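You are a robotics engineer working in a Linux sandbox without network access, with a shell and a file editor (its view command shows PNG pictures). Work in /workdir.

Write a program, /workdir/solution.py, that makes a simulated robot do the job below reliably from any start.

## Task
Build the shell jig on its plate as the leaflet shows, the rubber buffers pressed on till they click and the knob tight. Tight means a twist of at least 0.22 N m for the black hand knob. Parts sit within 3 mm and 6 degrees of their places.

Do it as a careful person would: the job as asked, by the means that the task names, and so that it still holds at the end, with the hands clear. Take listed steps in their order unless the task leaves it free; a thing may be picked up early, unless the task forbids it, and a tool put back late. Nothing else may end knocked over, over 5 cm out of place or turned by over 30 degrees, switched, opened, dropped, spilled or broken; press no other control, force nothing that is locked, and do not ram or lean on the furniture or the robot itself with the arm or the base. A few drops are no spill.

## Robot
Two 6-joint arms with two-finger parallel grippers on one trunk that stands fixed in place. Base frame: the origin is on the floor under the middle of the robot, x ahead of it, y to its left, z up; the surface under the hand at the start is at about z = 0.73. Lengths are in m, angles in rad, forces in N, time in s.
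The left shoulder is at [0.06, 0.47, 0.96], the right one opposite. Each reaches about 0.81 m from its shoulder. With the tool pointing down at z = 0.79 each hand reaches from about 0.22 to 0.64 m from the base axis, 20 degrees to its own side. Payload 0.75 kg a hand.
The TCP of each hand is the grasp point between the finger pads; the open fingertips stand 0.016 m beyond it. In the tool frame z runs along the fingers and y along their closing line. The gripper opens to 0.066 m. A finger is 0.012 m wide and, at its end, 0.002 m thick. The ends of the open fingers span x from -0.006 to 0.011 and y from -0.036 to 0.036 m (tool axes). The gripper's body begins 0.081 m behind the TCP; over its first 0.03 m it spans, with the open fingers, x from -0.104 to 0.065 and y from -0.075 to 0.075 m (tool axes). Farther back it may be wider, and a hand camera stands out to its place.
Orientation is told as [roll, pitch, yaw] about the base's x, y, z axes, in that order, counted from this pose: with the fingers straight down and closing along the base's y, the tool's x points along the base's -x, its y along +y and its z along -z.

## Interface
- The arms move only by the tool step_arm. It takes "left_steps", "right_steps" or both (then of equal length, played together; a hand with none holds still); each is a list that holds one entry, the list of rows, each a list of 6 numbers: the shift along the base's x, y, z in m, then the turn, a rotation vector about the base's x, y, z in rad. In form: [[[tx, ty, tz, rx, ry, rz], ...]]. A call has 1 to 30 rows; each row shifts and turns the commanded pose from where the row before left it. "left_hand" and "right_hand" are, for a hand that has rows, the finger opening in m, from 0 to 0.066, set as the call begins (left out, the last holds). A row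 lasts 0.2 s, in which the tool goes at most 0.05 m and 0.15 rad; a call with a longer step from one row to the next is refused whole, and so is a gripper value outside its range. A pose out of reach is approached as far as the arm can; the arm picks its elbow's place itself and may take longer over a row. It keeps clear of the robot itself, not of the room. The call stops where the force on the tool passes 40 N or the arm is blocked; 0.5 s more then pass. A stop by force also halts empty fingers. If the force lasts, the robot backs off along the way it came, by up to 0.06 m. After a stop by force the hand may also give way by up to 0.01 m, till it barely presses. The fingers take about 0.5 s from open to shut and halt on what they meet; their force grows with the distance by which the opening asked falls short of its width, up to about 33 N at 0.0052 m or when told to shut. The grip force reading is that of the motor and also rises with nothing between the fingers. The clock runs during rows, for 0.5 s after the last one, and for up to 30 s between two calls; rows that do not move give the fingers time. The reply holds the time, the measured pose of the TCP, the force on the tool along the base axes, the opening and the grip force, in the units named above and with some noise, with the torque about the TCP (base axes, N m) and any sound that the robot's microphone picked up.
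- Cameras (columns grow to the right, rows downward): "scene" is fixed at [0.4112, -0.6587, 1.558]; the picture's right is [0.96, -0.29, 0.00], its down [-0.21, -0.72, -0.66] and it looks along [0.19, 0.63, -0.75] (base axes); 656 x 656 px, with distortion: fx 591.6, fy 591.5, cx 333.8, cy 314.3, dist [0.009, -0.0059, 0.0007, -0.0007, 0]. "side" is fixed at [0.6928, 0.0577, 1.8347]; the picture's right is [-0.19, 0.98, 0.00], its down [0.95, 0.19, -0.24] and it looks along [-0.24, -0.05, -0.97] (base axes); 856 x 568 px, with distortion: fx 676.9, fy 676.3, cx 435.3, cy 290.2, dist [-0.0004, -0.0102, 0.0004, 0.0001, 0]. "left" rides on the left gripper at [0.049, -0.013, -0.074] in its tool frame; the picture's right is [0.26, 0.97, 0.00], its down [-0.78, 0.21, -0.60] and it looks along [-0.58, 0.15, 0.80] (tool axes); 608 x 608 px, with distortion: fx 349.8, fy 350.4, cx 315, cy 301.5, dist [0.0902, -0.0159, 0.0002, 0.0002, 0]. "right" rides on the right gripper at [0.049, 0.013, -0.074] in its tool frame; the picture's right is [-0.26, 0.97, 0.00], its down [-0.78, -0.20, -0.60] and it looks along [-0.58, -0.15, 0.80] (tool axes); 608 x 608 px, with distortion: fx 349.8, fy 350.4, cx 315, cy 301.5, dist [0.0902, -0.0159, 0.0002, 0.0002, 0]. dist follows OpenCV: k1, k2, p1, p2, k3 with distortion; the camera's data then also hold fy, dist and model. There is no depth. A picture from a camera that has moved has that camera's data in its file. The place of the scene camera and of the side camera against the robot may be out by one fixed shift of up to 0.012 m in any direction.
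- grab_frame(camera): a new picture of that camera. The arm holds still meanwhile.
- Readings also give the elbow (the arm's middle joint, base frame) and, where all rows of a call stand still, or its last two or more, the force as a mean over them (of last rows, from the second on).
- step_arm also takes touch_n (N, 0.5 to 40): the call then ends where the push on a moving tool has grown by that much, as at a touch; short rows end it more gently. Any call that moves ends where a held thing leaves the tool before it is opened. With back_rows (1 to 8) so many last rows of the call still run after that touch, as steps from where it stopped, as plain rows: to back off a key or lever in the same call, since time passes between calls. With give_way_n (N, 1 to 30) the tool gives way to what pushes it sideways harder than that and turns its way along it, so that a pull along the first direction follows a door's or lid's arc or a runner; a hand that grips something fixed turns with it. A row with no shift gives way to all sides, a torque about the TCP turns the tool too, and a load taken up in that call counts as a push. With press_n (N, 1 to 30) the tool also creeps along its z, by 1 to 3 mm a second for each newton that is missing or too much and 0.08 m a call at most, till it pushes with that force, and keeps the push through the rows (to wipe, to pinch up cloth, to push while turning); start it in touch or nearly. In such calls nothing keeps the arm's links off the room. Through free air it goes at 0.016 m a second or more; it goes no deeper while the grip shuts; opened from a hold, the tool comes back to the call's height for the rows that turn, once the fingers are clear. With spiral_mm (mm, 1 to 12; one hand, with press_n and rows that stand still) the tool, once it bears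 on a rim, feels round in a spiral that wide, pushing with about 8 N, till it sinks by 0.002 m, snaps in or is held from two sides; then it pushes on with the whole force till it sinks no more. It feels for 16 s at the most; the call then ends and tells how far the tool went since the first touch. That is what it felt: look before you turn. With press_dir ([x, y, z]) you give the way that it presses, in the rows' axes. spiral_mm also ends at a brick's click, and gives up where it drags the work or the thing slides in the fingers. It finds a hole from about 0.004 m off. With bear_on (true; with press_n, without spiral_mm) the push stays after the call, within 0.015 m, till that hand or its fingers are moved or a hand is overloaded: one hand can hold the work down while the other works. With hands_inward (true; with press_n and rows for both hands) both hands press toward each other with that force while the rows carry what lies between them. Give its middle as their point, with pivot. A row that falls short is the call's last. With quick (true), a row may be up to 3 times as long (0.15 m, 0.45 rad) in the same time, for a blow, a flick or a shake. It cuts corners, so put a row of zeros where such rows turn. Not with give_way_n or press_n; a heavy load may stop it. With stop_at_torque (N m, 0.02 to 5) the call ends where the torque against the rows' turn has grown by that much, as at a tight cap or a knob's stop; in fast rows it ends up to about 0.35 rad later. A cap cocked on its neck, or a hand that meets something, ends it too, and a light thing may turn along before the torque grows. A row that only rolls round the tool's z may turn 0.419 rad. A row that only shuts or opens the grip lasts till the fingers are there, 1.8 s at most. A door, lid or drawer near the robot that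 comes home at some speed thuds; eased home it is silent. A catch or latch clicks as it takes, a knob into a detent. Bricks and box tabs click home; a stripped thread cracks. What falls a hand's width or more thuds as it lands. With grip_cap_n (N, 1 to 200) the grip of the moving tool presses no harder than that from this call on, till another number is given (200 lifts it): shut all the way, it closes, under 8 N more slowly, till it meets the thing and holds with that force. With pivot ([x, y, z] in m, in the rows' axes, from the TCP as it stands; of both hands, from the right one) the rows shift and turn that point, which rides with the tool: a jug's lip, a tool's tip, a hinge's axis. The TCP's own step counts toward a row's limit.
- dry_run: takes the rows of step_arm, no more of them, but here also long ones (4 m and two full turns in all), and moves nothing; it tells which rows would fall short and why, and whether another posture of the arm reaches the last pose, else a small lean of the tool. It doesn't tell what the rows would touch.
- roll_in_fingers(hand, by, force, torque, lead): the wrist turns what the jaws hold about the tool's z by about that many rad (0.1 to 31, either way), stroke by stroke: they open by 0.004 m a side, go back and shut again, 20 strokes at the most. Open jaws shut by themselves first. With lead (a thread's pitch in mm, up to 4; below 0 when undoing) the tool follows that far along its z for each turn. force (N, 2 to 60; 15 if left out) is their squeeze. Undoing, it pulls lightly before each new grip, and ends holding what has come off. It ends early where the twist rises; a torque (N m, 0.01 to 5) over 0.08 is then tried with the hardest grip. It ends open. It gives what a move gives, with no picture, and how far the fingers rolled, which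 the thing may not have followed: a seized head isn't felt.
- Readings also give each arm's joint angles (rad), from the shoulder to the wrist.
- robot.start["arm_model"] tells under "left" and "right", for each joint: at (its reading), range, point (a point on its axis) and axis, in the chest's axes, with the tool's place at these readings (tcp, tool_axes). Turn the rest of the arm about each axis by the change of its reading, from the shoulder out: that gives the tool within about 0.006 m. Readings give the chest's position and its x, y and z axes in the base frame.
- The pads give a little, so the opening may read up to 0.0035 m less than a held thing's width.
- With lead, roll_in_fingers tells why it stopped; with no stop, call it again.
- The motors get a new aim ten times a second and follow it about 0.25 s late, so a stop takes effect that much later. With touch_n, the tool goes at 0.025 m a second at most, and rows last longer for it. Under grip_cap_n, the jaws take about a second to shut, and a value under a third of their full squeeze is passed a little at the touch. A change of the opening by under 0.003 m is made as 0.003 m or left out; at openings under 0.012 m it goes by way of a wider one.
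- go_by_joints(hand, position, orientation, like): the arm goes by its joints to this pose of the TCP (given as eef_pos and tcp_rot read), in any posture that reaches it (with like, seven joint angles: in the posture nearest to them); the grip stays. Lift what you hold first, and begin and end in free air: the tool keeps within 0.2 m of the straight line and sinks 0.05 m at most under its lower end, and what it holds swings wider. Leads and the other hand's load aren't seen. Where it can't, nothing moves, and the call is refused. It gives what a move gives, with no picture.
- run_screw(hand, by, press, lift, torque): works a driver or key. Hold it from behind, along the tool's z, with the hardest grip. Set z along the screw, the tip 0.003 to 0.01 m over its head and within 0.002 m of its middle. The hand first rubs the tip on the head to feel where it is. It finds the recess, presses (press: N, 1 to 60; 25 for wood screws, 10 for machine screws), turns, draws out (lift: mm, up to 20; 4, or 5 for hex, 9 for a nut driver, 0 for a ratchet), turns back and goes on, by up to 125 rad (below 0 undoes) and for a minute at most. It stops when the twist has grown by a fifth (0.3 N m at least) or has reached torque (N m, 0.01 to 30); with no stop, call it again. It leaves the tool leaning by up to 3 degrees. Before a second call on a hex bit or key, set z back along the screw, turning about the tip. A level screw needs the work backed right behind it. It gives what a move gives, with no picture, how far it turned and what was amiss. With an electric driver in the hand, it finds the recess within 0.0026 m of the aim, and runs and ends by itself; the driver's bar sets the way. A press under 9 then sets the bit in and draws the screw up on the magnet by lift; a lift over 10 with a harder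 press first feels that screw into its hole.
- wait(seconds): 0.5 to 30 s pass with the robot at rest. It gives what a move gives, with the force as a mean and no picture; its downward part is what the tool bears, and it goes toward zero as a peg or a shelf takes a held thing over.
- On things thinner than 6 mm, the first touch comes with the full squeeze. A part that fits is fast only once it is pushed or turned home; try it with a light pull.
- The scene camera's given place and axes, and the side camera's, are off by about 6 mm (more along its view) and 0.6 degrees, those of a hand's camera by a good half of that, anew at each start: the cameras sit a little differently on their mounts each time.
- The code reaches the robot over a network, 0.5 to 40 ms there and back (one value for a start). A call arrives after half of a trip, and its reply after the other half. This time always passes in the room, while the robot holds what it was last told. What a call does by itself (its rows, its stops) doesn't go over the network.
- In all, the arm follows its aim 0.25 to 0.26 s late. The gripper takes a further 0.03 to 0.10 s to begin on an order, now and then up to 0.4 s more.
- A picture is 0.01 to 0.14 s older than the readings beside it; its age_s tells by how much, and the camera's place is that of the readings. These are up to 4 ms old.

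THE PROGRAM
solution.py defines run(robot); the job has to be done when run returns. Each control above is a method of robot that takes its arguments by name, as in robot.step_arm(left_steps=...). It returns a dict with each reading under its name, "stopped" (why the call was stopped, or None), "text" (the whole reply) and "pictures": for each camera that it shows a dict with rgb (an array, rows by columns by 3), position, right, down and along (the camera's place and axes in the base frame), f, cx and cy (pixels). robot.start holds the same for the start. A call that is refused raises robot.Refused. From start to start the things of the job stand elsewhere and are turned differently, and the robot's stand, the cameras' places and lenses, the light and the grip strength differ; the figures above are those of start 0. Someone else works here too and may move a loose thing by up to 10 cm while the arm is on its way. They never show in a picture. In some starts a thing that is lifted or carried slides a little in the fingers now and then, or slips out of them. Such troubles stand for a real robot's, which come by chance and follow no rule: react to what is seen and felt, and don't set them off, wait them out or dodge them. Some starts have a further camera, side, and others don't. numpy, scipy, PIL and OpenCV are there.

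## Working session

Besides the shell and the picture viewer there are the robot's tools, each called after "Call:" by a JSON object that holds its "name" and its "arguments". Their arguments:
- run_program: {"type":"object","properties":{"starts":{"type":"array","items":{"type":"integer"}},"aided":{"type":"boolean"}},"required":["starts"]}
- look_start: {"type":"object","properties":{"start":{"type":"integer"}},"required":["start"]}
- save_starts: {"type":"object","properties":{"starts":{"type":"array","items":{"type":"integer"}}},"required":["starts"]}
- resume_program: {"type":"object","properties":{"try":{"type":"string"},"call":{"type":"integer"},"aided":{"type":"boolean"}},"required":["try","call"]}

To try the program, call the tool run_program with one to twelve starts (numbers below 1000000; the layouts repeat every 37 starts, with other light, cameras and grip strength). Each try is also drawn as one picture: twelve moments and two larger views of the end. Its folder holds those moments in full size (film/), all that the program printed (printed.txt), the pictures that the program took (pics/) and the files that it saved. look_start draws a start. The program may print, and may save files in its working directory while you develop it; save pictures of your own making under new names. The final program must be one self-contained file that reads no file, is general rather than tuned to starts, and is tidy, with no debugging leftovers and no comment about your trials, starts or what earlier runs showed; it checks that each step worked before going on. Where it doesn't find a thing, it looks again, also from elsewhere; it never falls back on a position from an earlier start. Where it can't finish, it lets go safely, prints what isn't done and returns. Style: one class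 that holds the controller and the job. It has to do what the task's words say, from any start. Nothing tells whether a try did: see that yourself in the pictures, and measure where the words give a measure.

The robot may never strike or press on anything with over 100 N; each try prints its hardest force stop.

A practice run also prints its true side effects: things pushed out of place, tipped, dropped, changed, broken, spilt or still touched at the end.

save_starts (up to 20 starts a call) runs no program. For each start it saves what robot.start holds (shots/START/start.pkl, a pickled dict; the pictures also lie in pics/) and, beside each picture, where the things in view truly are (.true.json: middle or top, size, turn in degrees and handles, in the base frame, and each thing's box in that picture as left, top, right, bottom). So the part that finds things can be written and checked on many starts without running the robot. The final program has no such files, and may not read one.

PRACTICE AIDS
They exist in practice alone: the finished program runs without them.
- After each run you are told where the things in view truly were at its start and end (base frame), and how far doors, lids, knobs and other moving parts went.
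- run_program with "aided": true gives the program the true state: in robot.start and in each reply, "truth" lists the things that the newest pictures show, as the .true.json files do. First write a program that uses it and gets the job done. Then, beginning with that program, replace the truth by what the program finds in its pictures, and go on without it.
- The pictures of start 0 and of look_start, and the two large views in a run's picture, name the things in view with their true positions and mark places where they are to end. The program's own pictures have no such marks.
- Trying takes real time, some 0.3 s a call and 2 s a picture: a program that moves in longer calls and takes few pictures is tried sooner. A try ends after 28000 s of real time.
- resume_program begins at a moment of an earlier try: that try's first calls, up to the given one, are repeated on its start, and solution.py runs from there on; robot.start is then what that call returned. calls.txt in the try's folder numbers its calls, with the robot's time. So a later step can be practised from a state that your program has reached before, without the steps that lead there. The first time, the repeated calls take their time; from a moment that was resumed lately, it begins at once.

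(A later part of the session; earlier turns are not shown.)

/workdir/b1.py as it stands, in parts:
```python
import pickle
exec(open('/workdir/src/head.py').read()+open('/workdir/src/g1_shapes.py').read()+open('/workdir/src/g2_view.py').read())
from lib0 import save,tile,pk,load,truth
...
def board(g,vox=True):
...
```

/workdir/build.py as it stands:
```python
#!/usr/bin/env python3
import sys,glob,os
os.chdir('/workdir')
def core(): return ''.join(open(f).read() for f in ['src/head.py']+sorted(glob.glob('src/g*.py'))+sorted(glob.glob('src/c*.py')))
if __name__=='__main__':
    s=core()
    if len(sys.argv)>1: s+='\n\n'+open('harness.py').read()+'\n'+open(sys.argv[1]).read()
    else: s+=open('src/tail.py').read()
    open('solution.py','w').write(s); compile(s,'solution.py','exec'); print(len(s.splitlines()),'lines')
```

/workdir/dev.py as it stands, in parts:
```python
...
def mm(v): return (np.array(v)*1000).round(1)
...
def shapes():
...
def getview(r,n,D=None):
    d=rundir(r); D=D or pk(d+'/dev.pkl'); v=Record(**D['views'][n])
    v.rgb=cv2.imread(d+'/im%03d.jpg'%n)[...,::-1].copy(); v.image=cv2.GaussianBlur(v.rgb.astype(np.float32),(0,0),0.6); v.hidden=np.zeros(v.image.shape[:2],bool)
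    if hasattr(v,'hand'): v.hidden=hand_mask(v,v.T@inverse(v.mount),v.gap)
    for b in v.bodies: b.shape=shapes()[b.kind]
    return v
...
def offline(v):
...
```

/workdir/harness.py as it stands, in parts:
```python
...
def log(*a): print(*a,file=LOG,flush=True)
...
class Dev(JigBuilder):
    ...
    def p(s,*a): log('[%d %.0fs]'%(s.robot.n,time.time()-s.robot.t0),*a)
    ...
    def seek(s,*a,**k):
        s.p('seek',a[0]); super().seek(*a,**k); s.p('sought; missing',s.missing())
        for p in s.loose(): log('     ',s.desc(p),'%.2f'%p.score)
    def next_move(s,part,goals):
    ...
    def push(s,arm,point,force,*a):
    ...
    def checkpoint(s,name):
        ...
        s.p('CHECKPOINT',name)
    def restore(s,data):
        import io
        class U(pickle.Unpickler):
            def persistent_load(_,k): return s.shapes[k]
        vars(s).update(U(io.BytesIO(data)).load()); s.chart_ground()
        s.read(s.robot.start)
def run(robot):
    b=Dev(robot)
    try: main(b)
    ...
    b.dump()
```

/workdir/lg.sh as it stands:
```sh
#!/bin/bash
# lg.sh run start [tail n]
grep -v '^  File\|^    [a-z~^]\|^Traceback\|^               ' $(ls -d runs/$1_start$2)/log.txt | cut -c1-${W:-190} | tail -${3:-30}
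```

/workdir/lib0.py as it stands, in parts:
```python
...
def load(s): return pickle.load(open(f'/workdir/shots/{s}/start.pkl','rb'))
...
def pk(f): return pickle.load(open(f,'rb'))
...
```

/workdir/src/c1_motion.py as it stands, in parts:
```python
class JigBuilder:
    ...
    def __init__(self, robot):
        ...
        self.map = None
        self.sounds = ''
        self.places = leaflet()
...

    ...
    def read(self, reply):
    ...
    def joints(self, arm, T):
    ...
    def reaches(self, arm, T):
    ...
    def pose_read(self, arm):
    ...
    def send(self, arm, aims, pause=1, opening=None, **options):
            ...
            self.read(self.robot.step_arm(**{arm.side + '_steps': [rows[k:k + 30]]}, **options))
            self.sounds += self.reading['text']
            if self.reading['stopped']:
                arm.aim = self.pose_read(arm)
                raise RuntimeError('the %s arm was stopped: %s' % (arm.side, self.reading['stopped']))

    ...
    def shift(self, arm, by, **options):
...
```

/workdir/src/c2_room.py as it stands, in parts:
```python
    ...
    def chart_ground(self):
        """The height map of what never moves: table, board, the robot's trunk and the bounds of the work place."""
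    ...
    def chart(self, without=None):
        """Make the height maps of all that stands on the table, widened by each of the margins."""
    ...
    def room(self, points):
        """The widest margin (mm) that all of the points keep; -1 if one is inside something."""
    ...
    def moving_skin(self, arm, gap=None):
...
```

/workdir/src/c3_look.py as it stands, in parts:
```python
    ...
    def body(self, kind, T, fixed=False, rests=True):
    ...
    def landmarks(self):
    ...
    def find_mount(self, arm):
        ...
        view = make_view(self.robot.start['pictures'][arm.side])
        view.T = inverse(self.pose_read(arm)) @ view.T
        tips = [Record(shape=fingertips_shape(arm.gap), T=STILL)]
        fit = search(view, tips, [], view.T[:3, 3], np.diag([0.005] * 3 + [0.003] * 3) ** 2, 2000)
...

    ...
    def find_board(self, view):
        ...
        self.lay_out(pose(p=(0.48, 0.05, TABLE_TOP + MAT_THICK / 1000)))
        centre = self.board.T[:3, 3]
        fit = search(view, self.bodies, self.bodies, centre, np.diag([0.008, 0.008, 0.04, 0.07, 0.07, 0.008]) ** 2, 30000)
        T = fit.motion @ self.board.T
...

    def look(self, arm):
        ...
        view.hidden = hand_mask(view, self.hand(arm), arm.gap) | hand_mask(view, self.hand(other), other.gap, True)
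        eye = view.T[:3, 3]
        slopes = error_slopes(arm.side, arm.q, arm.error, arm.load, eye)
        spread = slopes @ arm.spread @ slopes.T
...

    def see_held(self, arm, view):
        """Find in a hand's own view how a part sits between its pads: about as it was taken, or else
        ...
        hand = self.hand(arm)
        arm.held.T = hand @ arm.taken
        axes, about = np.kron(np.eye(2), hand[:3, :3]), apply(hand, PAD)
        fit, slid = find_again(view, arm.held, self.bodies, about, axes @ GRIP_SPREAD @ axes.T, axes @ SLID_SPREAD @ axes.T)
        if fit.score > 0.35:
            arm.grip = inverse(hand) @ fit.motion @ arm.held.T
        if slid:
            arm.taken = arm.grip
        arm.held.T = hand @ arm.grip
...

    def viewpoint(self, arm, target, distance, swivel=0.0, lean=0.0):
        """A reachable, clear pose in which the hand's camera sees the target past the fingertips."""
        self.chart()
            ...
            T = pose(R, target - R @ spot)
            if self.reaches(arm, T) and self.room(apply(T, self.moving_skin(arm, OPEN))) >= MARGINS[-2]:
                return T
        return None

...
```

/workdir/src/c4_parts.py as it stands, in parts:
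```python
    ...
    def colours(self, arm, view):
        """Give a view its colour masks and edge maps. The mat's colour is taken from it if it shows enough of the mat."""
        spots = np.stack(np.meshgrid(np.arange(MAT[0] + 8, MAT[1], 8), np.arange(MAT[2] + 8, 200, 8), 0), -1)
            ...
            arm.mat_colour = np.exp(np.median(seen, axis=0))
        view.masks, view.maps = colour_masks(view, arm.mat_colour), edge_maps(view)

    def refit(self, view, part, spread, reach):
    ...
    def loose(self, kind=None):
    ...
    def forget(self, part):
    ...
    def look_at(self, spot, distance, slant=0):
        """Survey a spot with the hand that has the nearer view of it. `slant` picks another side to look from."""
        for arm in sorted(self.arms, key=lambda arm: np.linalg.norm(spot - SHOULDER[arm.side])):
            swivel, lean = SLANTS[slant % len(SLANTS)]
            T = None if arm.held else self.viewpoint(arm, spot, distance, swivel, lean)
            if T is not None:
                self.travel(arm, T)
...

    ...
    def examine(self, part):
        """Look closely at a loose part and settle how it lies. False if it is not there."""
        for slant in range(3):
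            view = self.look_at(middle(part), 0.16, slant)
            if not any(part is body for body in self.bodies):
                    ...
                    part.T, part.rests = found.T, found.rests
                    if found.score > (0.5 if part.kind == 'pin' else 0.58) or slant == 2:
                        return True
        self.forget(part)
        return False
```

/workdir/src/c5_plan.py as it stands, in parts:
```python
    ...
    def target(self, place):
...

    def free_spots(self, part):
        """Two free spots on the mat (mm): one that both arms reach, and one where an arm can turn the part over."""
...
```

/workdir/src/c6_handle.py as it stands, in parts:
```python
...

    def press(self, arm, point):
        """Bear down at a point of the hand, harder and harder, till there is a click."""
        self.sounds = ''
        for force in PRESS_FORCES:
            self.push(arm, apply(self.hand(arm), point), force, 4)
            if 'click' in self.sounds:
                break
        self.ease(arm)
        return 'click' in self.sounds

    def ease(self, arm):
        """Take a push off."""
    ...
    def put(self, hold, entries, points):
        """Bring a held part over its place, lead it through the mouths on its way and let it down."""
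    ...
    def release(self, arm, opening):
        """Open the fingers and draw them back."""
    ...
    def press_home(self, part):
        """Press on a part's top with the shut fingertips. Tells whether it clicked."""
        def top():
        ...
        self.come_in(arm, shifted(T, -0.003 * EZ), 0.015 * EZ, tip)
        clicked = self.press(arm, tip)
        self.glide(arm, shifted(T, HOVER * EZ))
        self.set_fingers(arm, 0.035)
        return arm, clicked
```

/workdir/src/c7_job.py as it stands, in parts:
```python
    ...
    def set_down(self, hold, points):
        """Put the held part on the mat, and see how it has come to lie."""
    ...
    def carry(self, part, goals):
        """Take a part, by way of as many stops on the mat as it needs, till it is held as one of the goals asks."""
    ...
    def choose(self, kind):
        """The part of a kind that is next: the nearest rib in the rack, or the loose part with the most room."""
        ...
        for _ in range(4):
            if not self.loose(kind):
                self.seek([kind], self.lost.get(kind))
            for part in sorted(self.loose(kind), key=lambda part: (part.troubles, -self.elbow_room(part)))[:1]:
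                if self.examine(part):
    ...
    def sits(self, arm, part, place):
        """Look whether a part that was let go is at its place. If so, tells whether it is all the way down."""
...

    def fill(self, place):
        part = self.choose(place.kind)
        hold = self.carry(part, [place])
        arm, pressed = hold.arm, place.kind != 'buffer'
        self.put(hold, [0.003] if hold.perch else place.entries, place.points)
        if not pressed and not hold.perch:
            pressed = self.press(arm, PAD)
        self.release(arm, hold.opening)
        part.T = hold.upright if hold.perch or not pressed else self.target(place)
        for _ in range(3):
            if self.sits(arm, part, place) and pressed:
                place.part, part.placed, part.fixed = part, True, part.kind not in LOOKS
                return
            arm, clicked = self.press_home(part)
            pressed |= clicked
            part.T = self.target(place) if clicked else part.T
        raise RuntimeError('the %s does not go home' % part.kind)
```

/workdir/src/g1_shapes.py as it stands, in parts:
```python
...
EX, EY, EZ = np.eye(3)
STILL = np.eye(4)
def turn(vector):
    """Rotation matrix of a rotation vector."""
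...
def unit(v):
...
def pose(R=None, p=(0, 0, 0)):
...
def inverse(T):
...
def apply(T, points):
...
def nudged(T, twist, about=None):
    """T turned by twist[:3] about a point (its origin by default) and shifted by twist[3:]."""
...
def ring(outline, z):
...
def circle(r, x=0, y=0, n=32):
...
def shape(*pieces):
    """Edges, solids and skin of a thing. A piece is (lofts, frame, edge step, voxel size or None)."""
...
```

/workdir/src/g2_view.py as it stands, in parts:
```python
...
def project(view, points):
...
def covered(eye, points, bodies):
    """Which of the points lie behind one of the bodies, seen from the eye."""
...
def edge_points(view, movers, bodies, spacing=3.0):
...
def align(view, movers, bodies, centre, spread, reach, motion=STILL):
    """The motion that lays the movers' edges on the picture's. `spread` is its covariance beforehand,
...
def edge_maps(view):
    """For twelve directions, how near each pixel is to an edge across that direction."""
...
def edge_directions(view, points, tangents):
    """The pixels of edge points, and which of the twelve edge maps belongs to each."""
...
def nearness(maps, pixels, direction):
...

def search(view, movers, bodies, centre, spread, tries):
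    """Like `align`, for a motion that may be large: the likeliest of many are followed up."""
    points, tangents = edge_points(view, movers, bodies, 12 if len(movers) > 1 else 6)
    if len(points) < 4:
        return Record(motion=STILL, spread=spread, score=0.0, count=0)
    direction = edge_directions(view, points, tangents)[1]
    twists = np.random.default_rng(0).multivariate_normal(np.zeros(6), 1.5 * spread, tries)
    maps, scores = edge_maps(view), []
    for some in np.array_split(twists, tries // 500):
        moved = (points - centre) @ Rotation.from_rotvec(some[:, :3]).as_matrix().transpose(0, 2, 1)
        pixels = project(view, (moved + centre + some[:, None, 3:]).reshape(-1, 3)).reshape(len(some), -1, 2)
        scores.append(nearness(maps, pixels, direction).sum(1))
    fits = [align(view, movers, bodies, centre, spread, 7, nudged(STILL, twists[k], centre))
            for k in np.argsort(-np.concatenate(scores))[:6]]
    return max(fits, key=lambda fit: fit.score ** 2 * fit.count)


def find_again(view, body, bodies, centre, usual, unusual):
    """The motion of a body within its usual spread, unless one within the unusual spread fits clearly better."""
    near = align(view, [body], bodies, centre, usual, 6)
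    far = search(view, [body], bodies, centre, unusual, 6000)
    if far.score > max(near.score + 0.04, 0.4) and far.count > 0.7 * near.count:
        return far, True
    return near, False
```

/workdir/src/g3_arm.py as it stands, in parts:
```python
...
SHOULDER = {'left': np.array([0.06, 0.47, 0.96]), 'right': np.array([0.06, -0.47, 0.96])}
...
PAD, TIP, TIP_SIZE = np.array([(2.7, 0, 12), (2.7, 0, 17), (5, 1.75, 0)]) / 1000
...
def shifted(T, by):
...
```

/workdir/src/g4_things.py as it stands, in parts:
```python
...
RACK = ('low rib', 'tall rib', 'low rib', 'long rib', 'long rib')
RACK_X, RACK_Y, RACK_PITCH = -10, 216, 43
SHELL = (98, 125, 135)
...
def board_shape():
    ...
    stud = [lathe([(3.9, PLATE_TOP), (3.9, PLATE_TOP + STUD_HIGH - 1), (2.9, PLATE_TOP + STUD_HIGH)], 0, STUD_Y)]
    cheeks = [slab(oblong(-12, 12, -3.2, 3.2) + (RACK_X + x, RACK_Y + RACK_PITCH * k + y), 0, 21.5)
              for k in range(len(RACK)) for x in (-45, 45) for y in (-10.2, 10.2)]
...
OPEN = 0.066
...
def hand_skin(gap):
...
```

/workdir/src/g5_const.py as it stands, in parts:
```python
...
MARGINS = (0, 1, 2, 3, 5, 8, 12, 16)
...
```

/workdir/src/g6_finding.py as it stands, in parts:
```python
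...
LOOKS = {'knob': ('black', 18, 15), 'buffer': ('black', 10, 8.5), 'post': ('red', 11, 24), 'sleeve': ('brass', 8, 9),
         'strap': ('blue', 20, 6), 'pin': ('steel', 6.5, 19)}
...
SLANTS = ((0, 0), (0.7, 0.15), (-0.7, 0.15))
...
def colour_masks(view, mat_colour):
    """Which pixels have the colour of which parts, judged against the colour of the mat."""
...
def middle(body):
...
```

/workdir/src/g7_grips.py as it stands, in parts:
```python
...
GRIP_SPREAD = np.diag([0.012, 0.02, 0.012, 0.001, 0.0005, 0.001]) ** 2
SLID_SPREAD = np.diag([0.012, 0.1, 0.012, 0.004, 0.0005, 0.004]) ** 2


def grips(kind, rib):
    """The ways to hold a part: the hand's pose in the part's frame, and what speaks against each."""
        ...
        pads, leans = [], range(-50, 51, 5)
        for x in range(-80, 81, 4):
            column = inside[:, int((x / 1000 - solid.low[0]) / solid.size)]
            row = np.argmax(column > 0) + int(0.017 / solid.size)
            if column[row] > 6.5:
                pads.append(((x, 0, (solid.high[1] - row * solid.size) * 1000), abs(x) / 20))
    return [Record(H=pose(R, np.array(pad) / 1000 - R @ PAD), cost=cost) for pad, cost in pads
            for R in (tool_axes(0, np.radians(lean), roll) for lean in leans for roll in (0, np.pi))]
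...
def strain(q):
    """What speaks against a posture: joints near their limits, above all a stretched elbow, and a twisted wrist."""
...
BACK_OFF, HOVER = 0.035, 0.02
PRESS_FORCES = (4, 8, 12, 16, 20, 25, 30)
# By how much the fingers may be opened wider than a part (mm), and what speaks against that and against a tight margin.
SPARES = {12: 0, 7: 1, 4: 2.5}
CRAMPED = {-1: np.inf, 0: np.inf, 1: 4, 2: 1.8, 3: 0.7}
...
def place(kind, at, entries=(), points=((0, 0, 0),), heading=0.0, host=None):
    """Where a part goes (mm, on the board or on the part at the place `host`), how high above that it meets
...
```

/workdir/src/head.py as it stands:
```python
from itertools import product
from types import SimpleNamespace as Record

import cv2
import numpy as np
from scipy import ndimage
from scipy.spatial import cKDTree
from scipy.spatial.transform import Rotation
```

View /workdir/runs/015_start20/film.png

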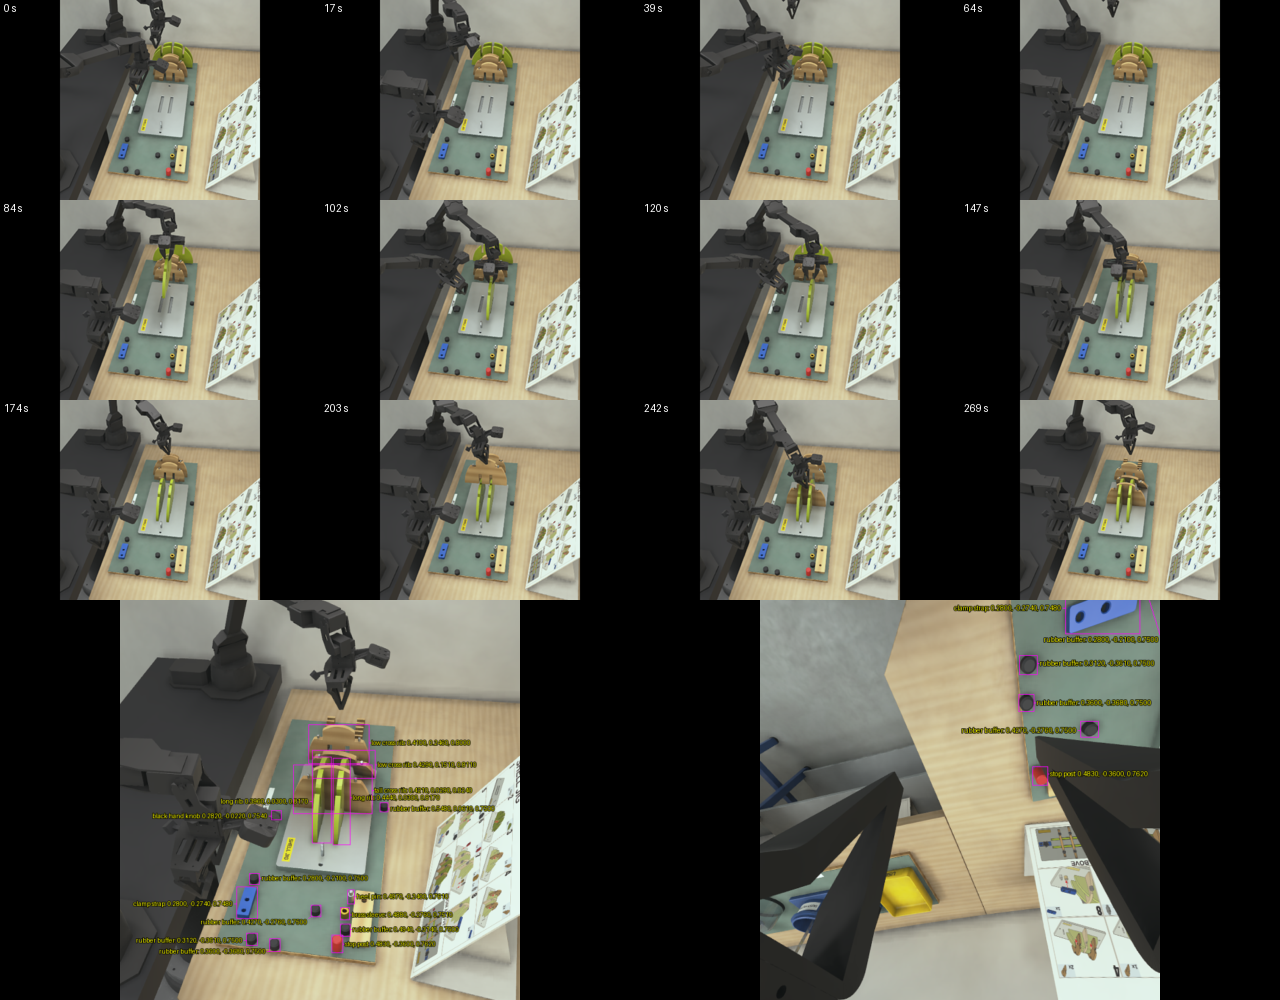

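```bash
cd /workdir && python3 - <<'E'
def sub(f,a,b,n=1):
    f='/workdir/'+f; s=open(f).read(); assert a in s,(f,a); open(f,'w').write(s.replace(a,b,n))
# deeper rib grips
sub('src/g7_grips.py','''        for x in range(-80, 81, 4):
            column = inside[:, int((x / 1000 - solid.low[0]) / solid.size)]
            row = np.argmax(column > 0) + int(0.017 / solid.size)
            if column[row] > 6.5:
                pads.append(((x, 0, (solid.high[1] - row * solid.size) * 1000), abs(x) / 20))
''','''        for x, deep in product(range(-72, 73, 6), (17, 25, 33, 41)):
            column = inside[:, int((x / 1000 - solid.low[0]) / solid.size)]
            row = np.argmax(column > 0) + int(deep / 1000 / solid.size)
            if row < len(column) and column[row] > 6.5:
                pads.append(((x, 0, (solid.high[1] - row * solid.size) * 1000), abs(x) / 20 + 3 * (17 / deep) ** 2 - 0.5))
''')
sub('src/g7_grips.py',"SLID_SPREAD = np.diag([0.012, 0.1, 0.012, 0.004, 0.0005, 0.004]) ** 2\n","SLID_SPREAD = np.diag([0.008, 0.1, 0.008, 0.004, 0.0004, 0.004]) ** 2\n")
sub('src/c3_look.py','''        arm.held.T = hand @ arm.taken
        axes, about = np.kron(np.eye(2), hand[:3, :3]), apply(hand, PAD)
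        fit, slid = find_again(view, arm.held, self.bodies, about, axes @ GRIP_SPREAD @ axes.T, axes @ SLID_SPREAD @ axes.T)
''','''        arm.held.T = hand @ arm.taken
        axes, about = np.kron(np.eye(2), hand[:3, :3]), apply(hand, PAD)
        down = unit(np.cross(np.cross(hand[:3, 1], -EZ), hand[:3, 1]))
        drops = [pose(p=down * deep) for deep in ((0, 0.005) if arm.held.kind in LOOKS else (0, 0.009, 0.018, 0.027))]
        fit, slid = find_again(view, arm.held, self.bodies, about, axes @ GRIP_SPREAD @ axes.T,
                               axes @ SLID_SPREAD @ axes.T, drops)
''')
s=open('/workdir/src/g2_view.py').read(); a=s.index('def search('); 
s=s[:a]+'''def search(view, movers, bodies, centre, spread, tries):
    """Like `align`, for a motion that may be large: the likeliest of many are followed up."""
    points, tangents = edge_points(view, movers, bodies, 12 if len(movers) > 1 else 6)
    if len(points) < 4:
        return Record(motion=STILL, spread=spread, score=0.0, count=0)
    direction = edge_directions(view, points, tangents)[1]
    twists = np.random.default_rng(0).multivariate_normal(np.zeros(6), 1.5 * spread, tries)
    scores = []
    for some in np.array_split(twists, tries // 500):
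        moved = (points - centre) @ Rotation.from_rotvec(some[:, :3]).as_matrix().transpose(0, 2, 1)
        pixels = project(view, (moved + centre + some[:, None, 3:]).reshape(-1, 3)).reshape(len(some), -1, 2)
        scores.append(nearness(view.maps, pixels, direction).sum(1))
    fits = [align(view, movers, bodies, centre, spread, 7, nudged(STILL, twists[k], centre))
            for k in np.argsort(-np.concatenate(scores))[:6]]
    return max(fits, key=lambda fit: fit.score ** 2 * fit.count)


def find_again(view, body, bodies, centre, usual, unusual, starts=(STILL,)):
    """The motion of a body within its usual spread, unless one fits clearly better that lies within the
    unusual spread around one of the `starts`. Also tells whether that is so."""
    near = align(view, [body], bodies, centre, usual, 6)
    best, bar = near, max(near.score + 0.04, 0.4)
    for start in starts:
        moved = Record(**{**vars(body), 'T': start @ body.T})
        far = search(view, [moved], [moved if other is body else other for other in bodies], apply(start, centre), unusual, 4000)
        if far.score > bar and far.count > 0.5 * near.count:
            best, bar = Record(**{**vars(far), 'motion': far.motion @ start}), far.score
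    return best, best is not near


'''
open('/workdir/src/g2_view.py','w').write(s)
sub('src/c3_look.py',"        view.T = inverse(self.pose_read(arm)) @ view.T\n","        view.T, view.maps = inverse(self.pose_read(arm)) @ view.T, edge_maps(view)\n")
sub('src/c3_look.py',"        centre = self.board.T[:3, 3]\n","        centre, view.maps = self.board.T[:3, 3], edge_maps(view)\n")
sub('src/c3_look.py',"        eye = view.T[:3, 3]\n","        eye, view.maps = view.T[:3, 3], edge_maps(view)\n")
sub('src/c4_parts.py',"        view.masks, view.maps = colour_masks(view, arm.mat_colour), edge_maps(view)\n","        view.masks = colour_masks(view, arm.mat_colour)\n")
sub('src/c4_parts.py','"""Give a view its colour masks and edge maps.','"""Give a view its colour masks.')
sub('dev.py',"    for b in v.bodies: b.shape","    v.maps=edge_maps(v)\n    for b in v.bodies: b.shape")
E
cat > t.py <<'E'
from dev import *
# offline test of see_held on stored views
def test(r,n):
    D=pk(r+'/dev.pkl'); v=getview(r,n,D); b=offline(v)
    hand=v.T@inverse(v.mount)
    held=min(v.bodies,key=lambda x:np.abs(x.T-hand@v.grip).sum())
    arm=Record(held=held,taken=TAKEN(v,D,n),grip=v.grip); b.hand=lambda a:hand
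    t=time.time(); sc=b.see_held(arm,v); c=apply(inverse(b.board.T)@held.T,(held.shape.outline.max(0)+held.shape.outline.min(0))/2)
    print(r,n,held.kind,'%.2f'%sc,mm(c),'tilt %.1f'%np.degrees(np.arccos(held.T[2,2])),'%.1fs'%(time.time()-t))
def TAKEN(v,D,n):
    if n==15: return nudged(v.grip,-np.array([8.7,-2.1,-6.5,9.9,0,5.2])/1000,PAD)
    return v.taken
test('runs/018_start6',15); test('runs/018_start5',31)
import re
for s in (0,20):
    L=open('runs/018_start%d/log.txt'%s).read().split('\n')
    for a,c in zip(L,L[1:]):
        if ' held ' in c and 'look' in a: test('runs/018_start%d'%s,int(re.search(r'im (\d+)',a)[1])); print('          ',c[c.index('TRUE'):])
E
python3 t.py 2>&1 | paste - - | cut -c1-170 | head -24
```

```text
runs/018_start6 15 long rib 0.72 [22.8  3.2 87.4] tilt 3.2 1.6s	runs/018_start5 31 buffer 0.71 [-56.4  -1.2 144.5] tilt 0.7 0.4s
runs/018_start0 15 long rib 0.73 [ 23.9  -2.2 108.3] tilt 0.3 1.7s	           TRUE [24.0 -1.0 108.0] tilt 0
runs/018_start0 18 long rib 0.76 [-24.   -3.6 107.8] tilt 0.5 1.5s	           TRUE [-24.0 -3.0 108.0] tilt 0
runs/018_start0 21 tall rib 0.69 [ -1.7  -0.3 235.6] tilt 0.6 1.9s	           TRUE [-2.0 0.0 235.0] tilt 0
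runs/018_start0 22 tall rib 0.71 [  0.3  -1.1 158.4] tilt 0.5 1.6s	           TRUE [0.0 -1.0 158.0] tilt 0
runs/018_start0 25 low rib 0.77 [ -1.3 -63.9 208.9] tilt 0.6 1.8s	           TRUE [-1.0 -64.0 209.0] tilt 1
runs/018_start0 26 low rib 0.74 [  0.3 -61.9 148.2] tilt 0.2 1.7s	           TRUE [1.0 -62.0 149.0] tilt 0
runs/018_start0 29 low rib 0.68 [  0.9  60.9 207.9] tilt 0.2 1.7s	           TRUE [1.0 61.0 208.0] tilt 0
runs/018_start0 30 low rib 0.69 [  0.6  62.2 147.4] tilt 0.3 1.1s	           TRUE [1.0 63.0 147.0] tilt 0
runs/018_start20 14 long rib 0.78 [ 23.5  -2.5 107.7] tilt 0.3 1.5s	           TRUE [23.0 -2.0 107.0] tilt 0
runs/018_start20 15 long rib 0.50 [ 23.3   3.9 106.8] tilt 5.5 1.6s	           TRUE [23.0 -2.0 107.0] tilt 1
runs/018_start20 18 long rib 0.80 [-26.7  -1.8 105.7] tilt 0.4 1.5s	           TRUE [-27.0 -2.0 105.0] tilt 0
runs/018_start20 21 tall rib 0.71 [ -1.4  -1.8 233.2] tilt 0.5 1.4s	           TRUE [-2.0 -2.0 234.0] tilt 0
runs/018_start20 22 tall rib 0.70 [  0.1   1.9 156.5] tilt 0.4 1.4s	           TRUE [-1.0 2.0 157.0] tilt 0
runs/018_start20 25 low rib 0.70 [ -1.9 -64.3 202.2] tilt 3.5 1.4s	           TRUE [-2.0 -63.0 202.0] tilt 4
runs/018_start20 26 low rib 0.68 [ -0.2 -62.  146.8] tilt 0.4 1.2s	           TRUE [0.0 -61.0 148.0] tilt 1
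runs/018_start20 29 low rib 0.74 [ -0.8  61.8 206.5] tilt 0.5 1.3s	           TRUE [-1.0 62.0 207.0] tilt 0
runs/018_start20 30 low rib 0.68 [ -0.3  62.  146.9] tilt 0.1 1.3s	           TRUE [0.0 62.0 148.0] tilt 0
runs/018_start20 35 buffer 0.67 [-54.6  -0.2 147. ] tilt 0.3 0.4s	           TRUE [-54.0 0.0 147.0] tilt 0
```

```bash
cd /workdir && python3 - <<'E'
def sub(f,a,b,n=1):
    f='/workdir/'+f; s=open(f).read(); assert a in s,(f,a); open(f,'w').write(s.replace(a,b,n))
sub('src/c1_motion.py','''            self.sounds += self.reading['text']
            if self.reading['stopped']:
                arm.aim = self.pose_read(arm)
                raise''','''            self.clicked |= any(line.startswith('heard') and ('snap' in line or 'click' in line)
                                for line in self.reading['text'].splitlines())
            if self.reading['stopped']:
                arm.aim = self.pose_read(arm)
                if 'stop_at_torque' in options and 'torque' in self.reading['stopped']:
                    return
                raise''')
sub('src/c1_motion.py',"self.sounds = ''","self.clicked = False")
sub('src/c6_handle.py','''    def press(self, arm, point):
        """Bear down at a point of the hand, harder and harder, till there is a click."""
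        self.sounds = ''
        for force in PRESS_FORCES:
            self.push(arm, apply(self.hand(arm), point), force, 4)
            if 'click' in self.sounds:
                break
        self.ease(arm)
        return 'click' in self.sounds
''','''    def press(self, arm, point, forces):
        """Bear down at a point of the hand, harder and harder, till there is a click."""
        for force in forces:
            if not self.clicked:
                self.push(arm, apply(self.hand(arm), point), force, 4)
        self.ease(arm)
''')
sub('src/c6_handle.py','''        """Press on a part's top with the shut fingertips. Tells whether it clicked."""''','''        """Press on a part's top with the shut fingertips of the arm that does so best, and tell which that was."""''')
sub('src/c6_handle.py',"        clicked = self.press(arm, tip)\n","        self.press(arm, tip, (3, 7, 11, 15, 19) if part.kind == 'buffer' else (3, 7))\n")
sub('src/c6_handle.py',"        return arm, clicked\n","        return arm\n")
sub('src/g7_grips.py',"PRESS_FORCES = (4, 8, 12, 16, 20, 25, 30)\n","PITCH, KNOB_OPENING, KNOB_STEP = 0.00125, 0.054, np.radians(12)\n")
sub('src/c5_plan.py','''        T = self.target(place)
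        found =''','''        T = self.target(place)
        if place.kind == 'knob' and len(place.entries):
            return self.strokes(part, T)
        found =''')
sub('src/c5_plan.py','''    def free_spots(''','''    def strokes(self, knob, T):
        """For each arm and grip, the easiest stroke with the knob at T, of one to three fifths of a turn."""
        self.chart(without=knob)
        skin, found = hand_skin(KNOB_OPENING), {}
        ways = [T @ pose(turn(-EZ * k * KNOB_STEP)) for k in range(30)]
        for arm, (k, grip) in product(self.arms, enumerate(self.grips['knob'])):
            if -grip.H[2, 2] > 0.85:
                costs = np.array([strain(self.joints(arm, shifted(way @ grip.H, 0.012 * EZ))) for way in ways])
                for n in np.nonzero(costs < np.inf)[0]:
                    costs[n] += CRAMPED.get(self.room(apply(ways[n] @ grip.H, skin)), 0)
                cost, n, steps = min((np.roll(costs, -n)[:steps + 1].max() + 24 / steps, n, steps)
                                     for n in range(30) for steps in (6, 12, 18))
                if cost < np.inf:
                    found[arm.side, k] = Record(cost=cost + grip.cost + 30 * (1 + grip.H[2, 2]), arm=arm, H=grip.H, T=ways[n],
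                                                upright=ways[n], perch=False, opening=KNOB_OPENING, steps=steps)
        return found

    def free_spots(''')
s=open('/workdir/src/c7_job.py').read(); a=s.index('    def fill(')
s=s[:a]+'''    def fill(self, place):
        part = self.choose(place.kind)
        part.troubles += 1
        hold = self.carry(part, [place])
        arm, self.clicked = hold.arm, False
        self.put(hold, [0.003] if hold.perch else place.entries, place.points)
        if place.kind == 'buffer' and not hold.perch:
            self.press(arm, PAD, (8, 11))
        self.release(arm, hold.opening)
        part.T = self.target(place) if self.clicked else hold.upright
        for _ in range(3):
            if self.sits(arm, part, place) and (self.clicked or place.kind != 'buffer'):
                place.part, part.placed, part.fixed = part, True, part.kind not in LOOKS
                return
            arm = self.press_home(part)
            part.T = self.target(place) if self.clicked else part.T
        raise RuntimeError('the %s does not go home' % part.kind)

    def recover(self):
        """After a trouble: note what was dropped, put back what is still held, and get the hands clear."""
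        for arm in self.arms:
            part = arm.held
            if part and arm.gap < 0.004:
                self.dropped(arm)
            elif part:
                try:
                    self.shift(arm, HOVER * EZ)
                    self.put_back(arm)
                except RuntimeError:
                    if arm.held and arm.gap > 0.004:
                        raise
                    self.dropped(arm)
            if arm.opening == 0:
                self.release(arm, min(arm.gap + 0.012, OPEN))

    def dropped(self, arm):
        part, arm.held, arm.load = arm.held, None, 0.0
        if part and part.kind in LOOKS:
            self.forget(part)
            self.lost[part.kind] = middle(part)
        elif part:
            part.T = arm.source.T

    def put_back(self, arm):
        part = arm.held
        if part.kind in LOOKS:
            return self.set_down(arm.source, np.array([LOOKS[part.kind][2] * EZ]) / 1000)
        foot = part.shape.outline[:, 2].min()
        self.put(arm.source, [RACK_HIGH / 1000], np.array([(-0.045, 0, foot), (0.045, 0, foot)]))
        self.release(arm, arm.source.opening)
        part.T = arm.source.T
'''
s=s.replace('''            if not self.loose(kind):
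                self.seek([kind], self.lost.get(kind))
''','''            if kind in self.lost or not self.loose(kind):
                self.seek([kind], self.lost.pop(kind, None), 1 if self.loose(kind) else 3)
''')
open('/workdir/src/c7_job.py','w').write(s)
sub('src/g4_things.py',"RACK_X, RACK_Y, RACK_PITCH = -10, 216, 43","RACK_X, RACK_Y, RACK_PITCH, RACK_HIGH = -10, 216, 43, 21.5")
sub('src/g4_things.py',", 0, 21.5)",", 0, RACK_HIGH)")
sub('harness.py','''    def restore(s,data):
        import io
        class U(pickle.Unpickler):
            def persistent_load(_,k): return s.shapes[k]
        vars(s).update(U(io.BytesIO(data)).load()); s.chart_ground()
''','''    def restore(s):
        import io,base64,zlib
        class U(pickle.Unpickler):
            def persistent_load(_,k): return s.shapes[k]
        sts=[U(io.BytesIO(zlib.decompress(base64.b64decode(d)))).load() for d in CKS]
        st=min(sts,key=lambda st:sum(np.abs(a.q-c.q).sum() for a,c in zip(st['arms'],s.arms)))
        log('restore',sum(np.abs(a.q-c.q).sum() for a,c in zip(st['arms'],s.arms)))
        vars(s).update(st); s.chart_ground()
''')
sub('build.py',"+open(sys.argv[1]).read()\n","+open(sys.argv[1]).read()+'\\nCKS=%r\\n'%[base64.b64encode(zlib.compress(open(f,'rb').read())).decode() for f in sys.argv[2:]]\n")
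sub('build.py',"import sys,glob,os","import sys,glob,os,base64,zlib")
sub('harness.py',"def run(robot):",'''def attempt(b,pl,tries=2):
    b.p('=== PLACE',b.places.index(pl) if 0 else [p is pl for p in b.places].index(True),pl.kind,mm(pl.T[:3,3]))
    for k in range(tries):
        try: b.fill(pl); b.checkpoint('p%d'%[p is pl for p in b.places].index(True)); return True
        except RuntimeError as e: b.p('!!! TROUBLE',e); b.recover()
def run(robot):''')
E
cat > e7.py <<'E'
def main(b):
    b.restore(); b.clicked=False
    for k in (9,5,7): attempt(b,b.places[k])
E
grep CHECKPOINT runs/018_start{0,2,5}/log.txt | grep p4; ./build.py e7.py runs/018_start0/ck_p4.pkl runs/018_start2/ck_p4.pkl
```

```text
runs/018_start0/log.txt:[151 682s] CHECKPOINT p4
runs/018_start2/log.txt:[165 756s] CHECKPOINT p4
runs/018_start5/log.txt:[148 665s] CHECKPOINT p4
1760 lines
```

Call:
{"name": "resume_program", "arguments": {"try": "018_start2", "call": 164, "aided": true}}

```text
start 2: the program ran to its end; ended at 591 s after 47 calls; force stops 0; side effects: none; picture: runs/019_start2/film.png
truly, at the start (base frame, m): long rib middle [0.51, 0.468, 0.812], turned 0.0 degrees; long rib middle [0.51, 0.425, 0.812], turned 0.0 degrees; low cross rib middle [0.51, 0.382, 0.8], turned 0.0 degrees; tall cross rib middle [0.51, 0.339, 0.809], turned 0.0 degrees; low cross rib middle [0.51, 0.296, 0.8], turned 0.0 degrees; stop post middle [0.642, -0.335, 0.75], turned -169.0 degrees; heel pin middle [0.398, -0.13, 0.761], turned 144.0 degrees; brass sleeve middle [0.382, -0.003, 0.751], turned -132.0 degrees; clamp strap middle [0.375, -0.288, 0.748], turned 98.0 degrees; rubber buffer middle [0.452, -0.168, 0.75], turned -112.0 degrees; rubber buffer middle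 [0.654, 0.081, 0.75], turned -112.0 degrees; rubber buffer middle [0.524, -0.211, 0.75], turned 12.0 degrees; rubber buffer middle [0.347, -0.057, 0.75], turned 13.0 degrees; rubber buffer middle [0.383, -0.096, 0.75], turned -91.0 degrees; rubber buffer middle [0.582, -0.228, 0.75], turned 45.0 degrees; black hand knob middle [0.531, -0.299, 0.754], turned 18.0 degrees
truly, at the end (base frame, m): long rib middle [0.496, 0.08, 0.817], turned -90.0 degrees; long rib middle [0.544, 0.08, 0.817], turned 90.0 degrees; low cross rib middle [0.521, 0.141, 0.816], turned -1.0 degrees; tall cross rib middle [0.52, 0.079, 0.824], turned 0.0 degrees; low cross rib middle [0.52, 0.018, 0.815], turned -1.0 degrees; stop post middle [0.642, -0.335, 0.75], turned -169.0 degrees; heel pin middle [0.398, -0.13, 0.761], turned 144.0 degrees; brass sleeve middle [0.382, -0.003, 0.751], turned -132.0 degrees; clamp strap middle [0.375, -0.288, 0.748], turned 98.0 degrees; rubber buffer middle [0.452, -0.168, 0.75], turned -112.0 degrees; rubber buffer middle [0.654, 0.081, 0.75], turned -112.0 degrees; rubber buffer middle [0.524, -0.211, 0.75], turned 12.0 degrees; rubber buffer middle [0.347, -0.057, 0.75], turned 12.0 degrees; rubber buffer middle [0.383, -0.096, 0.75], turned -91.0 degrees; rubber buffer middle [0.582, -0.228, 0.75], turned 45.0 degrees; black hand knob middle [0.531, -0.299, 0.754], turned 18.0 degrees
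real 318 s, of it robot 182 s, calls 47, pictures 23, sim 591 s
```

```bash
cd /workdir; ls -d runs/019*; W=170 ./lg.sh 019 2 150 | grep -v "look \|arrive"
```

```text
runs/019_start2
      post [122.0 -413.9 7.9] tilt 0 0.65
      buffer [4.1 -291.5 8.4] tilt 0 0.71
      buffer [62.0 -308.6 8.4] tilt 0 0.62
      strap [-142.6 -367.7 5.7] tilt 0 0.73
      buffer [-66.4 -248.3 8.5] tilt 0 0.74
      pin [-120.2 -210.2 18.9] tilt 0 0.63
      buffer [-135.4 -176.0 8.5] tilt 0 0.75
      buffer [-171.7 -137.1 8.5] tilt 0 0.71
      sleeve [-138.2 -83.3 8.8] tilt 0 0.74
      buffer [133.7 3.4 8.4] tilt 0 0.80
[29 202s] examine False buffer [133.7 3.4 8.4] tilt 0 rests True TRUE [134.0 1.0 8.0] tilt 0
[29 202s] seek ['buffer']
[31 212s] sought; missing []
      knob [10.8 -378.6 11.7] tilt 0 0.60
      post [122.0 -413.9 7.9] tilt 0 0.65
      buffer [4.1 -291.5 8.4] tilt 0 0.71
      buffer [62.0 -308.6 8.4] tilt 0 0.62
      strap [-142.6 -367.7 5.7] tilt 0 0.73
      buffer [-66.4 -248.3 8.5] tilt 0 0.74
      pin [-120.2 -210.2 18.9] tilt 0 0.63
      buffer [-135.4 -176.0 8.5] tilt 0 0.75
      buffer [-171.7 -137.1 8.5] tilt 0 0.71
      sleeve [-138.2 -83.3 8.8] tilt 0 0.74
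      buffer [133.8 3.3 8.4] tilt 0 0.81
[31 213s] examine False buffer [133.8 3.3 8.4] tilt 0 rests True TRUE [134.0 1.0 8.0] tilt 0
[31 213s] !!! TROUBLE no buffer is to be found
[31 213s] === PLACE 7 buffer [56.0 0.0 72.1]
[31 213s] seek ['buffer']
[33 227s] sought; missing []
      knob [10.8 -378.6 11.7] tilt 0 0.60
      post [122.0 -413.9 7.9] tilt 0 0.65
      buffer [4.1 -291.5 8.4] tilt 0 0.71
      buffer [62.0 -308.6 8.4] tilt 0 0.62
      strap [-142.6 -367.7 5.7] tilt 0 0.73
      buffer [-66.4 -248.3 8.5] tilt 0 0.74
      pin [-120.2 -210.2 18.9] tilt 0 0.63
      buffer [-135.4 -176.0 8.5] tilt 0 0.75
      buffer [-171.7 -137.1 8.5] tilt 0 0.71
      sleeve [-138.2 -83.3 8.8] tilt 0 0.74
      buffer [133.7 3.3 8.4] tilt 0 0.81
[33 229s] examine False buffer [133.7 3.3 8.4] tilt 0 rests True TRUE [134.0 1.0 8.0] tilt 0
[33 229s] seek ['buffer']
[35 240s] sought; missing []
      knob [10.8 -378.6 11.7] tilt 0 0.60
      post [122.0 -413.9 7.9] tilt 0 0.65
      buffer [4.1 -291.5 8.4] tilt 0 0.71
      buffer [62.0 -308.6 8.4] tilt 0 0.62
      strap [-142.6 -367.7 5.7] tilt 0 0.73
      buffer [-66.4 -248.3 8.5] tilt 0 0.74
      pin [-120.2 -210.2 18.9] tilt 0 0.63
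      buffer [-135.4 -176.0 8.5] tilt 0 0.75
      buffer [-171.7 -137.1 8.5] tilt 0 0.71
      sleeve [-138.2 -83.3 8.8] tilt 0 0.74
      buffer [133.8 3.3 8.5] tilt 0 0.82
[35 242s] examine False buffer [133.8 3.3 8.5] tilt 0 rests True TRUE [134.0 1.0 8.0] tilt 0
[35 242s] seek ['buffer']
[37 254s] sought; missing []
      knob [10.8 -378.6 11.7] tilt 0 0.60
      post [122.0 -413.9 7.9] tilt 0 0.65
      buffer [4.1 -291.5 8.4] tilt 0 0.71
      buffer [62.0 -308.6 8.4] tilt 0 0.62
      strap [-142.6 -367.7 5.7] tilt 0 0.73
      buffer [-66.4 -248.3 8.5] tilt 0 0.74
      pin [-120.2 -210.2 18.9] tilt 0 0.63
      buffer [-135.4 -176.0 8.5] tilt 0 0.75
      buffer [-171.7 -137.1 8.5] tilt 0 0.71
      sleeve [-138.2 -83.3 8.8] tilt 0 0.74
      buffer [133.8 3.2 8.4] tilt 0 0.82
[37 255s] examine False buffer [133.8 3.2 8.4] tilt 0 rests True TRUE [134.0 1.0 8.0] tilt 0
[37 255s] seek ['buffer']
[39 268s] sought; missing []
      knob [10.8 -378.6 11.7] tilt 0 0.60
      post [122.0 -413.9 7.9] tilt 0 0.65
      buffer [4.1 -291.5 8.4] tilt 0 0.71
      buffer [62.0 -308.6 8.4] tilt 0 0.62
      strap [-142.6 -367.7 5.7] tilt 0 0.73
      buffer [-66.4 -248.3 8.5] tilt 0 0.74
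      pin [-120.2 -210.2 18.9] tilt 0 0.63
      buffer [-135.4 -176.0 8.5] tilt 0 0.75
      buffer [-171.7 -137.1 8.5] tilt 0 0.71
      sleeve [-138.2 -83.3 8.8] tilt 0 0.74
      buffer [133.8 3.3 8.4] tilt 0 0.81
[39 269s] examine False buffer [133.8 3.3 8.4] tilt 0 rests True TRUE [134.0 1.0 8.0] tilt 0
[39 269s] !!! TROUBLE no buffer is to be found
[39 269s] seek ['buffer']
[41 280s] sought; missing []
      knob [10.8 -378.6 11.7] tilt 0 0.60
      post [122.0 -413.9 7.9] tilt 0 0.65
      buffer [4.1 -291.5 8.4] tilt 0 0.71
      buffer [62.0 -308.6 8.4] tilt 0 0.62
      strap [-142.6 -367.7 5.7] tilt 0 0.73
      buffer [-66.4 -248.3 8.5] tilt 0 0.74
      pin [-120.2 -210.2 18.9] tilt 0 0.63
      buffer [-135.4 -176.0 8.5] tilt 0 0.75
      buffer [-171.7 -137.1 8.5] tilt 0 0.71
      sleeve [-138.2 -83.3 8.8] tilt 0 0.74
      buffer [133.8 3.0 8.4] tilt 0 0.82
[41 281s] examine False buffer [133.8 3.0 8.4] tilt 0 rests True TRUE [134.0 1.0 8.0] tilt 0
[41 281s] seek ['buffer']
[43 292s] sought; missing []
      knob [10.8 -378.6 11.7] tilt 0 0.60
      post [122.0 -413.9 7.9] tilt 0 0.65
      buffer [4.1 -291.5 8.4] tilt 0 0.71
      buffer [62.0 -308.6 8.4] tilt 0 0.62
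      strap [-142.6 -367.7 5.7] tilt 0 0.73
      buffer [-66.4 -248.3 8.5] tilt 0 0.74
      pin [-120.2 -210.2 18.9] tilt 0 0.63
      buffer [-135.4 -176.0 8.5] tilt 0 0.75
      buffer [-171.7 -137.1 8.5] tilt 0 0.71
      sleeve [-138.2 -83.3 8.8] tilt 0 0.74
      buffer [133.8 3.3 8.4] tilt 0 0.79
[43 294s] examine False buffer [133.8 3.3 8.4] tilt 0 rests True TRUE [134.0 1.0 8.0] tilt 0
[43 294s] seek ['buffer']
[45 306s] sought; missing []
      knob [10.8 -378.6 11.7] tilt 0 0.60
      post [122.0 -413.9 7.9] tilt 0 0.65
      buffer [4.1 -291.5 8.4] tilt 0 0.71
      buffer [62.0 -308.6 8.4] tilt 0 0.62
      strap [-142.6 -367.7 5.7] tilt 0 0.73
      buffer [-66.4 -248.3 8.5] tilt 0 0.74
      pin [-120.2 -210.2 18.9] tilt 0 0.63
      buffer [-135.4 -176.0 8.5] tilt 0 0.75
      buffer [-171.7 -137.1 8.5] tilt 0 0.71
      sleeve [-138.2 -83.3 8.8] tilt 0 0.74
      buffer [133.8 3.5 8.4] tilt 0 0.82
[45 307s] examine False buffer [133.8 3.5 8.4] tilt 0 rests True TRUE [134.0 1.0 8.0] tilt 0
[45 307s] seek ['buffer']
[47 316s] sought; missing []
      knob [10.8 -378.6 11.7] tilt 0 0.60
      post [122.0 -413.9 7.9] tilt 0 0.65
      buffer [4.1 -291.5 8.4] tilt 0 0.71
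      buffer [62.0 -308.6 8.4] tilt 0 0.62
      strap [-142.6 -367.7 5.7] tilt 0 0.73
      buffer [-66.4 -248.3 8.5] tilt 0 0.74
      pin [-120.2 -210.2 18.9] tilt 0 0.63
      buffer [-135.4 -176.0 8.5] tilt 0 0.75
      buffer [-171.7 -137.1 8.5] tilt 0 0.71
      sleeve [-138.2 -83.3 8.8] tilt 0 0.74
      buffer [133.7 3.4 8.4] tilt 0 0.83
[47 318s] examine False buffer [133.7 3.4 8.4] tilt 0 rests True TRUE [134.0 1.0 8.0] tilt 0
[47 318s] !!! TROUBLE no buffer is to be found
```

```bash
cd /workdir && python3 - <<'E'
def sub(f,a,b,n=1):
    f='/workdir/'+f; s=open(f).read(); assert a in s,(f,a); open(f,'w').write(s.replace(a,b,n))
sub('src/c3_look.py','''    def viewpoint(self, arm, target, distance, swivel=0.0, lean=0.0):
        """A reachable, clear pose in which the hand's camera sees the target past the fingertips."""''','''    def viewpoint(self, arm, target, distance, swivel=0.0, lean=0.0, screens=()):
        """A reachable, clear pose in which the hand's camera sees the target, past the fingertips and the screens."""''')
sub('src/c3_look.py','''            if self.reaches(arm, T) and self.room(apply(T, self.moving_skin(arm, OPEN))) >= MARGINS[-2]:
''','''            if (self.reaches(arm, T) and self.room(apply(T, self.moving_skin(arm, OPEN))) >= MARGINS[-2]
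                    and not covered(apply(T, arm.mount[:3, 3]), target + ring(circle(0.008, n=6), 0), screens).any()):
''')
sub('src/c4_parts.py','''        for arm in sorted(self.arms, key=lambda arm: np.linalg.norm(spot - SHOULDER[arm.side])):
            swivel, lean = SLANTS[slant % len(SLANTS)]
            T = None if arm.held else self.viewpoint(arm, spot, distance, swivel, lean)
''','''        arms = sorted(self.arms, key=lambda arm: np.linalg.norm(spot - SHOULDER[arm.side]))
        ribs = [body for body in self.landmarks() if body is not self.board]
        for screens, farther, arm in product((ribs, ()), (0, 0.05, 0.1), arms):
            T = None if arm.held else self.viewpoint(arm, spot, distance + farther, *SLANTS[slant % len(SLANTS)], screens)
''')
sub('src/c4_parts.py','''                    if found.score > (0.5 if part.kind == 'pin' else 0.58) or slant == 2:
                        return True
        self.forget(part)
        return False
''','''                    if found.score > (0.5 if part.kind == 'pin' else 0.58):
                        return True
                elif not found or found.shown > 0.65:
                    doubts += 1
        if doubts == 3:
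            self.forget(part)
        return doubts < 3
''')
sub('src/c4_parts.py','''False if it is not there."""
        for slant''','''False if it is not there."""
        doubts = 0
        for slant''')
sub('harness.py',"        for p in s.loose(): log(","        for p in s.loose(None if len(a[0])>1 else a[0][0]): log(")
E
cat > e7.py <<'E'
def main(b):
    b.restore(); b.clicked=False
    for p in b.loose(): p.troubles=5*(middle(p)[0]>0.64)
    for k in (9,5,7): attempt(b,b.places[k],1)
E
./build.py e7.py runs/018_start0/ck_p4.pkl runs/018_start2/ck_p4.pkl
```

```text
1767 lines
```

Call:
{"name": "resume_program", "arguments": {"try": "018_start2", "call": 164, "aided": true}}

```text
start 2: the program ran to its end; ended at 635 s after 66 calls; force stops 0; side effects: none; picture: runs/020_start2/film.png
truly, at the start (base frame, m): long rib middle [0.51, 0.468, 0.812], turned 0.0 degrees; long rib middle [0.51, 0.425, 0.812], turned 0.0 degrees; low cross rib middle [0.51, 0.382, 0.8], turned 0.0 degrees; tall cross rib middle [0.51, 0.339, 0.809], turned 0.0 degrees; low cross rib middle [0.51, 0.296, 0.8], turned 0.0 degrees; stop post middle [0.642, -0.335, 0.75], turned -169.0 degrees; heel pin middle [0.398, -0.13, 0.761], turned 144.0 degrees; brass sleeve middle [0.382, -0.003, 0.751], turned -132.0 degrees; clamp strap middle [0.375, -0.288, 0.748], turned 98.0 degrees; rubber buffer middle [0.452, -0.168, 0.75], turned -112.0 degrees; rubber buffer middle [0.654, 0.081, 0.75], turned -112.0 degrees; rubber buffer middle [0.524, -0.211, 0.75], turned 12.0 degrees; rubber buffer middle [0.347, -0.057, 0.75], turned 13.0 degrees; rubber buffer middle [0.383, -0.096, 0.75], turned -91.0 degrees; rubber buffer middle [0.582, -0.228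, 0.75], turned 45.0 degrees; black hand knob middle [0.531, -0.299, 0.754], turned 18.0 degrees
truly, at the end (base frame, m): long rib middle [0.496, 0.08, 0.817], turned -90.0 degrees; long rib middle [0.544, 0.08, 0.817], turned 90.0 degrees; low cross rib middle [0.52, 0.141, 0.815], turned 0.0 degrees; tall cross rib middle [0.52, 0.08, 0.824], turned 0.0 degrees; low cross rib middle [0.519, 0.018, 0.815], turned -1.0 degrees; stop post middle [0.642, -0.335, 0.75], turned -169.0 degrees; heel pin middle [0.398, -0.13, 0.761], turned 144.0 degrees; brass sleeve middle [0.382, -0.003, 0.751], turned -132.0 degrees; clamp strap middle [0.375, -0.288, 0.748], turned 98.0 degrees; rubber buffer middle [0.575, 0.08, 0.862], turned -22.0 degrees; rubber buffer middle [0.654, 0.081, 0.75], turned -112.0 degrees; rubber buffer middle [0.575, 0.012, 0.842], turned 17.0 degrees; rubber buffer middle [0.347, -0.057, 0.75], turned 12.0 degrees; rubber buffer middle [0.383, -0.096, 0.75], turned -91.0 degrees; rubber buffer middle [0.582, -0.228, 0.75], turned 45.0 degrees; black hand knob middle [0.531, -0.299, 0.754], turned 18.0 degrees
real 320 s, of it robot 241 s, calls 66, pictures 12, sim 635 s
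```

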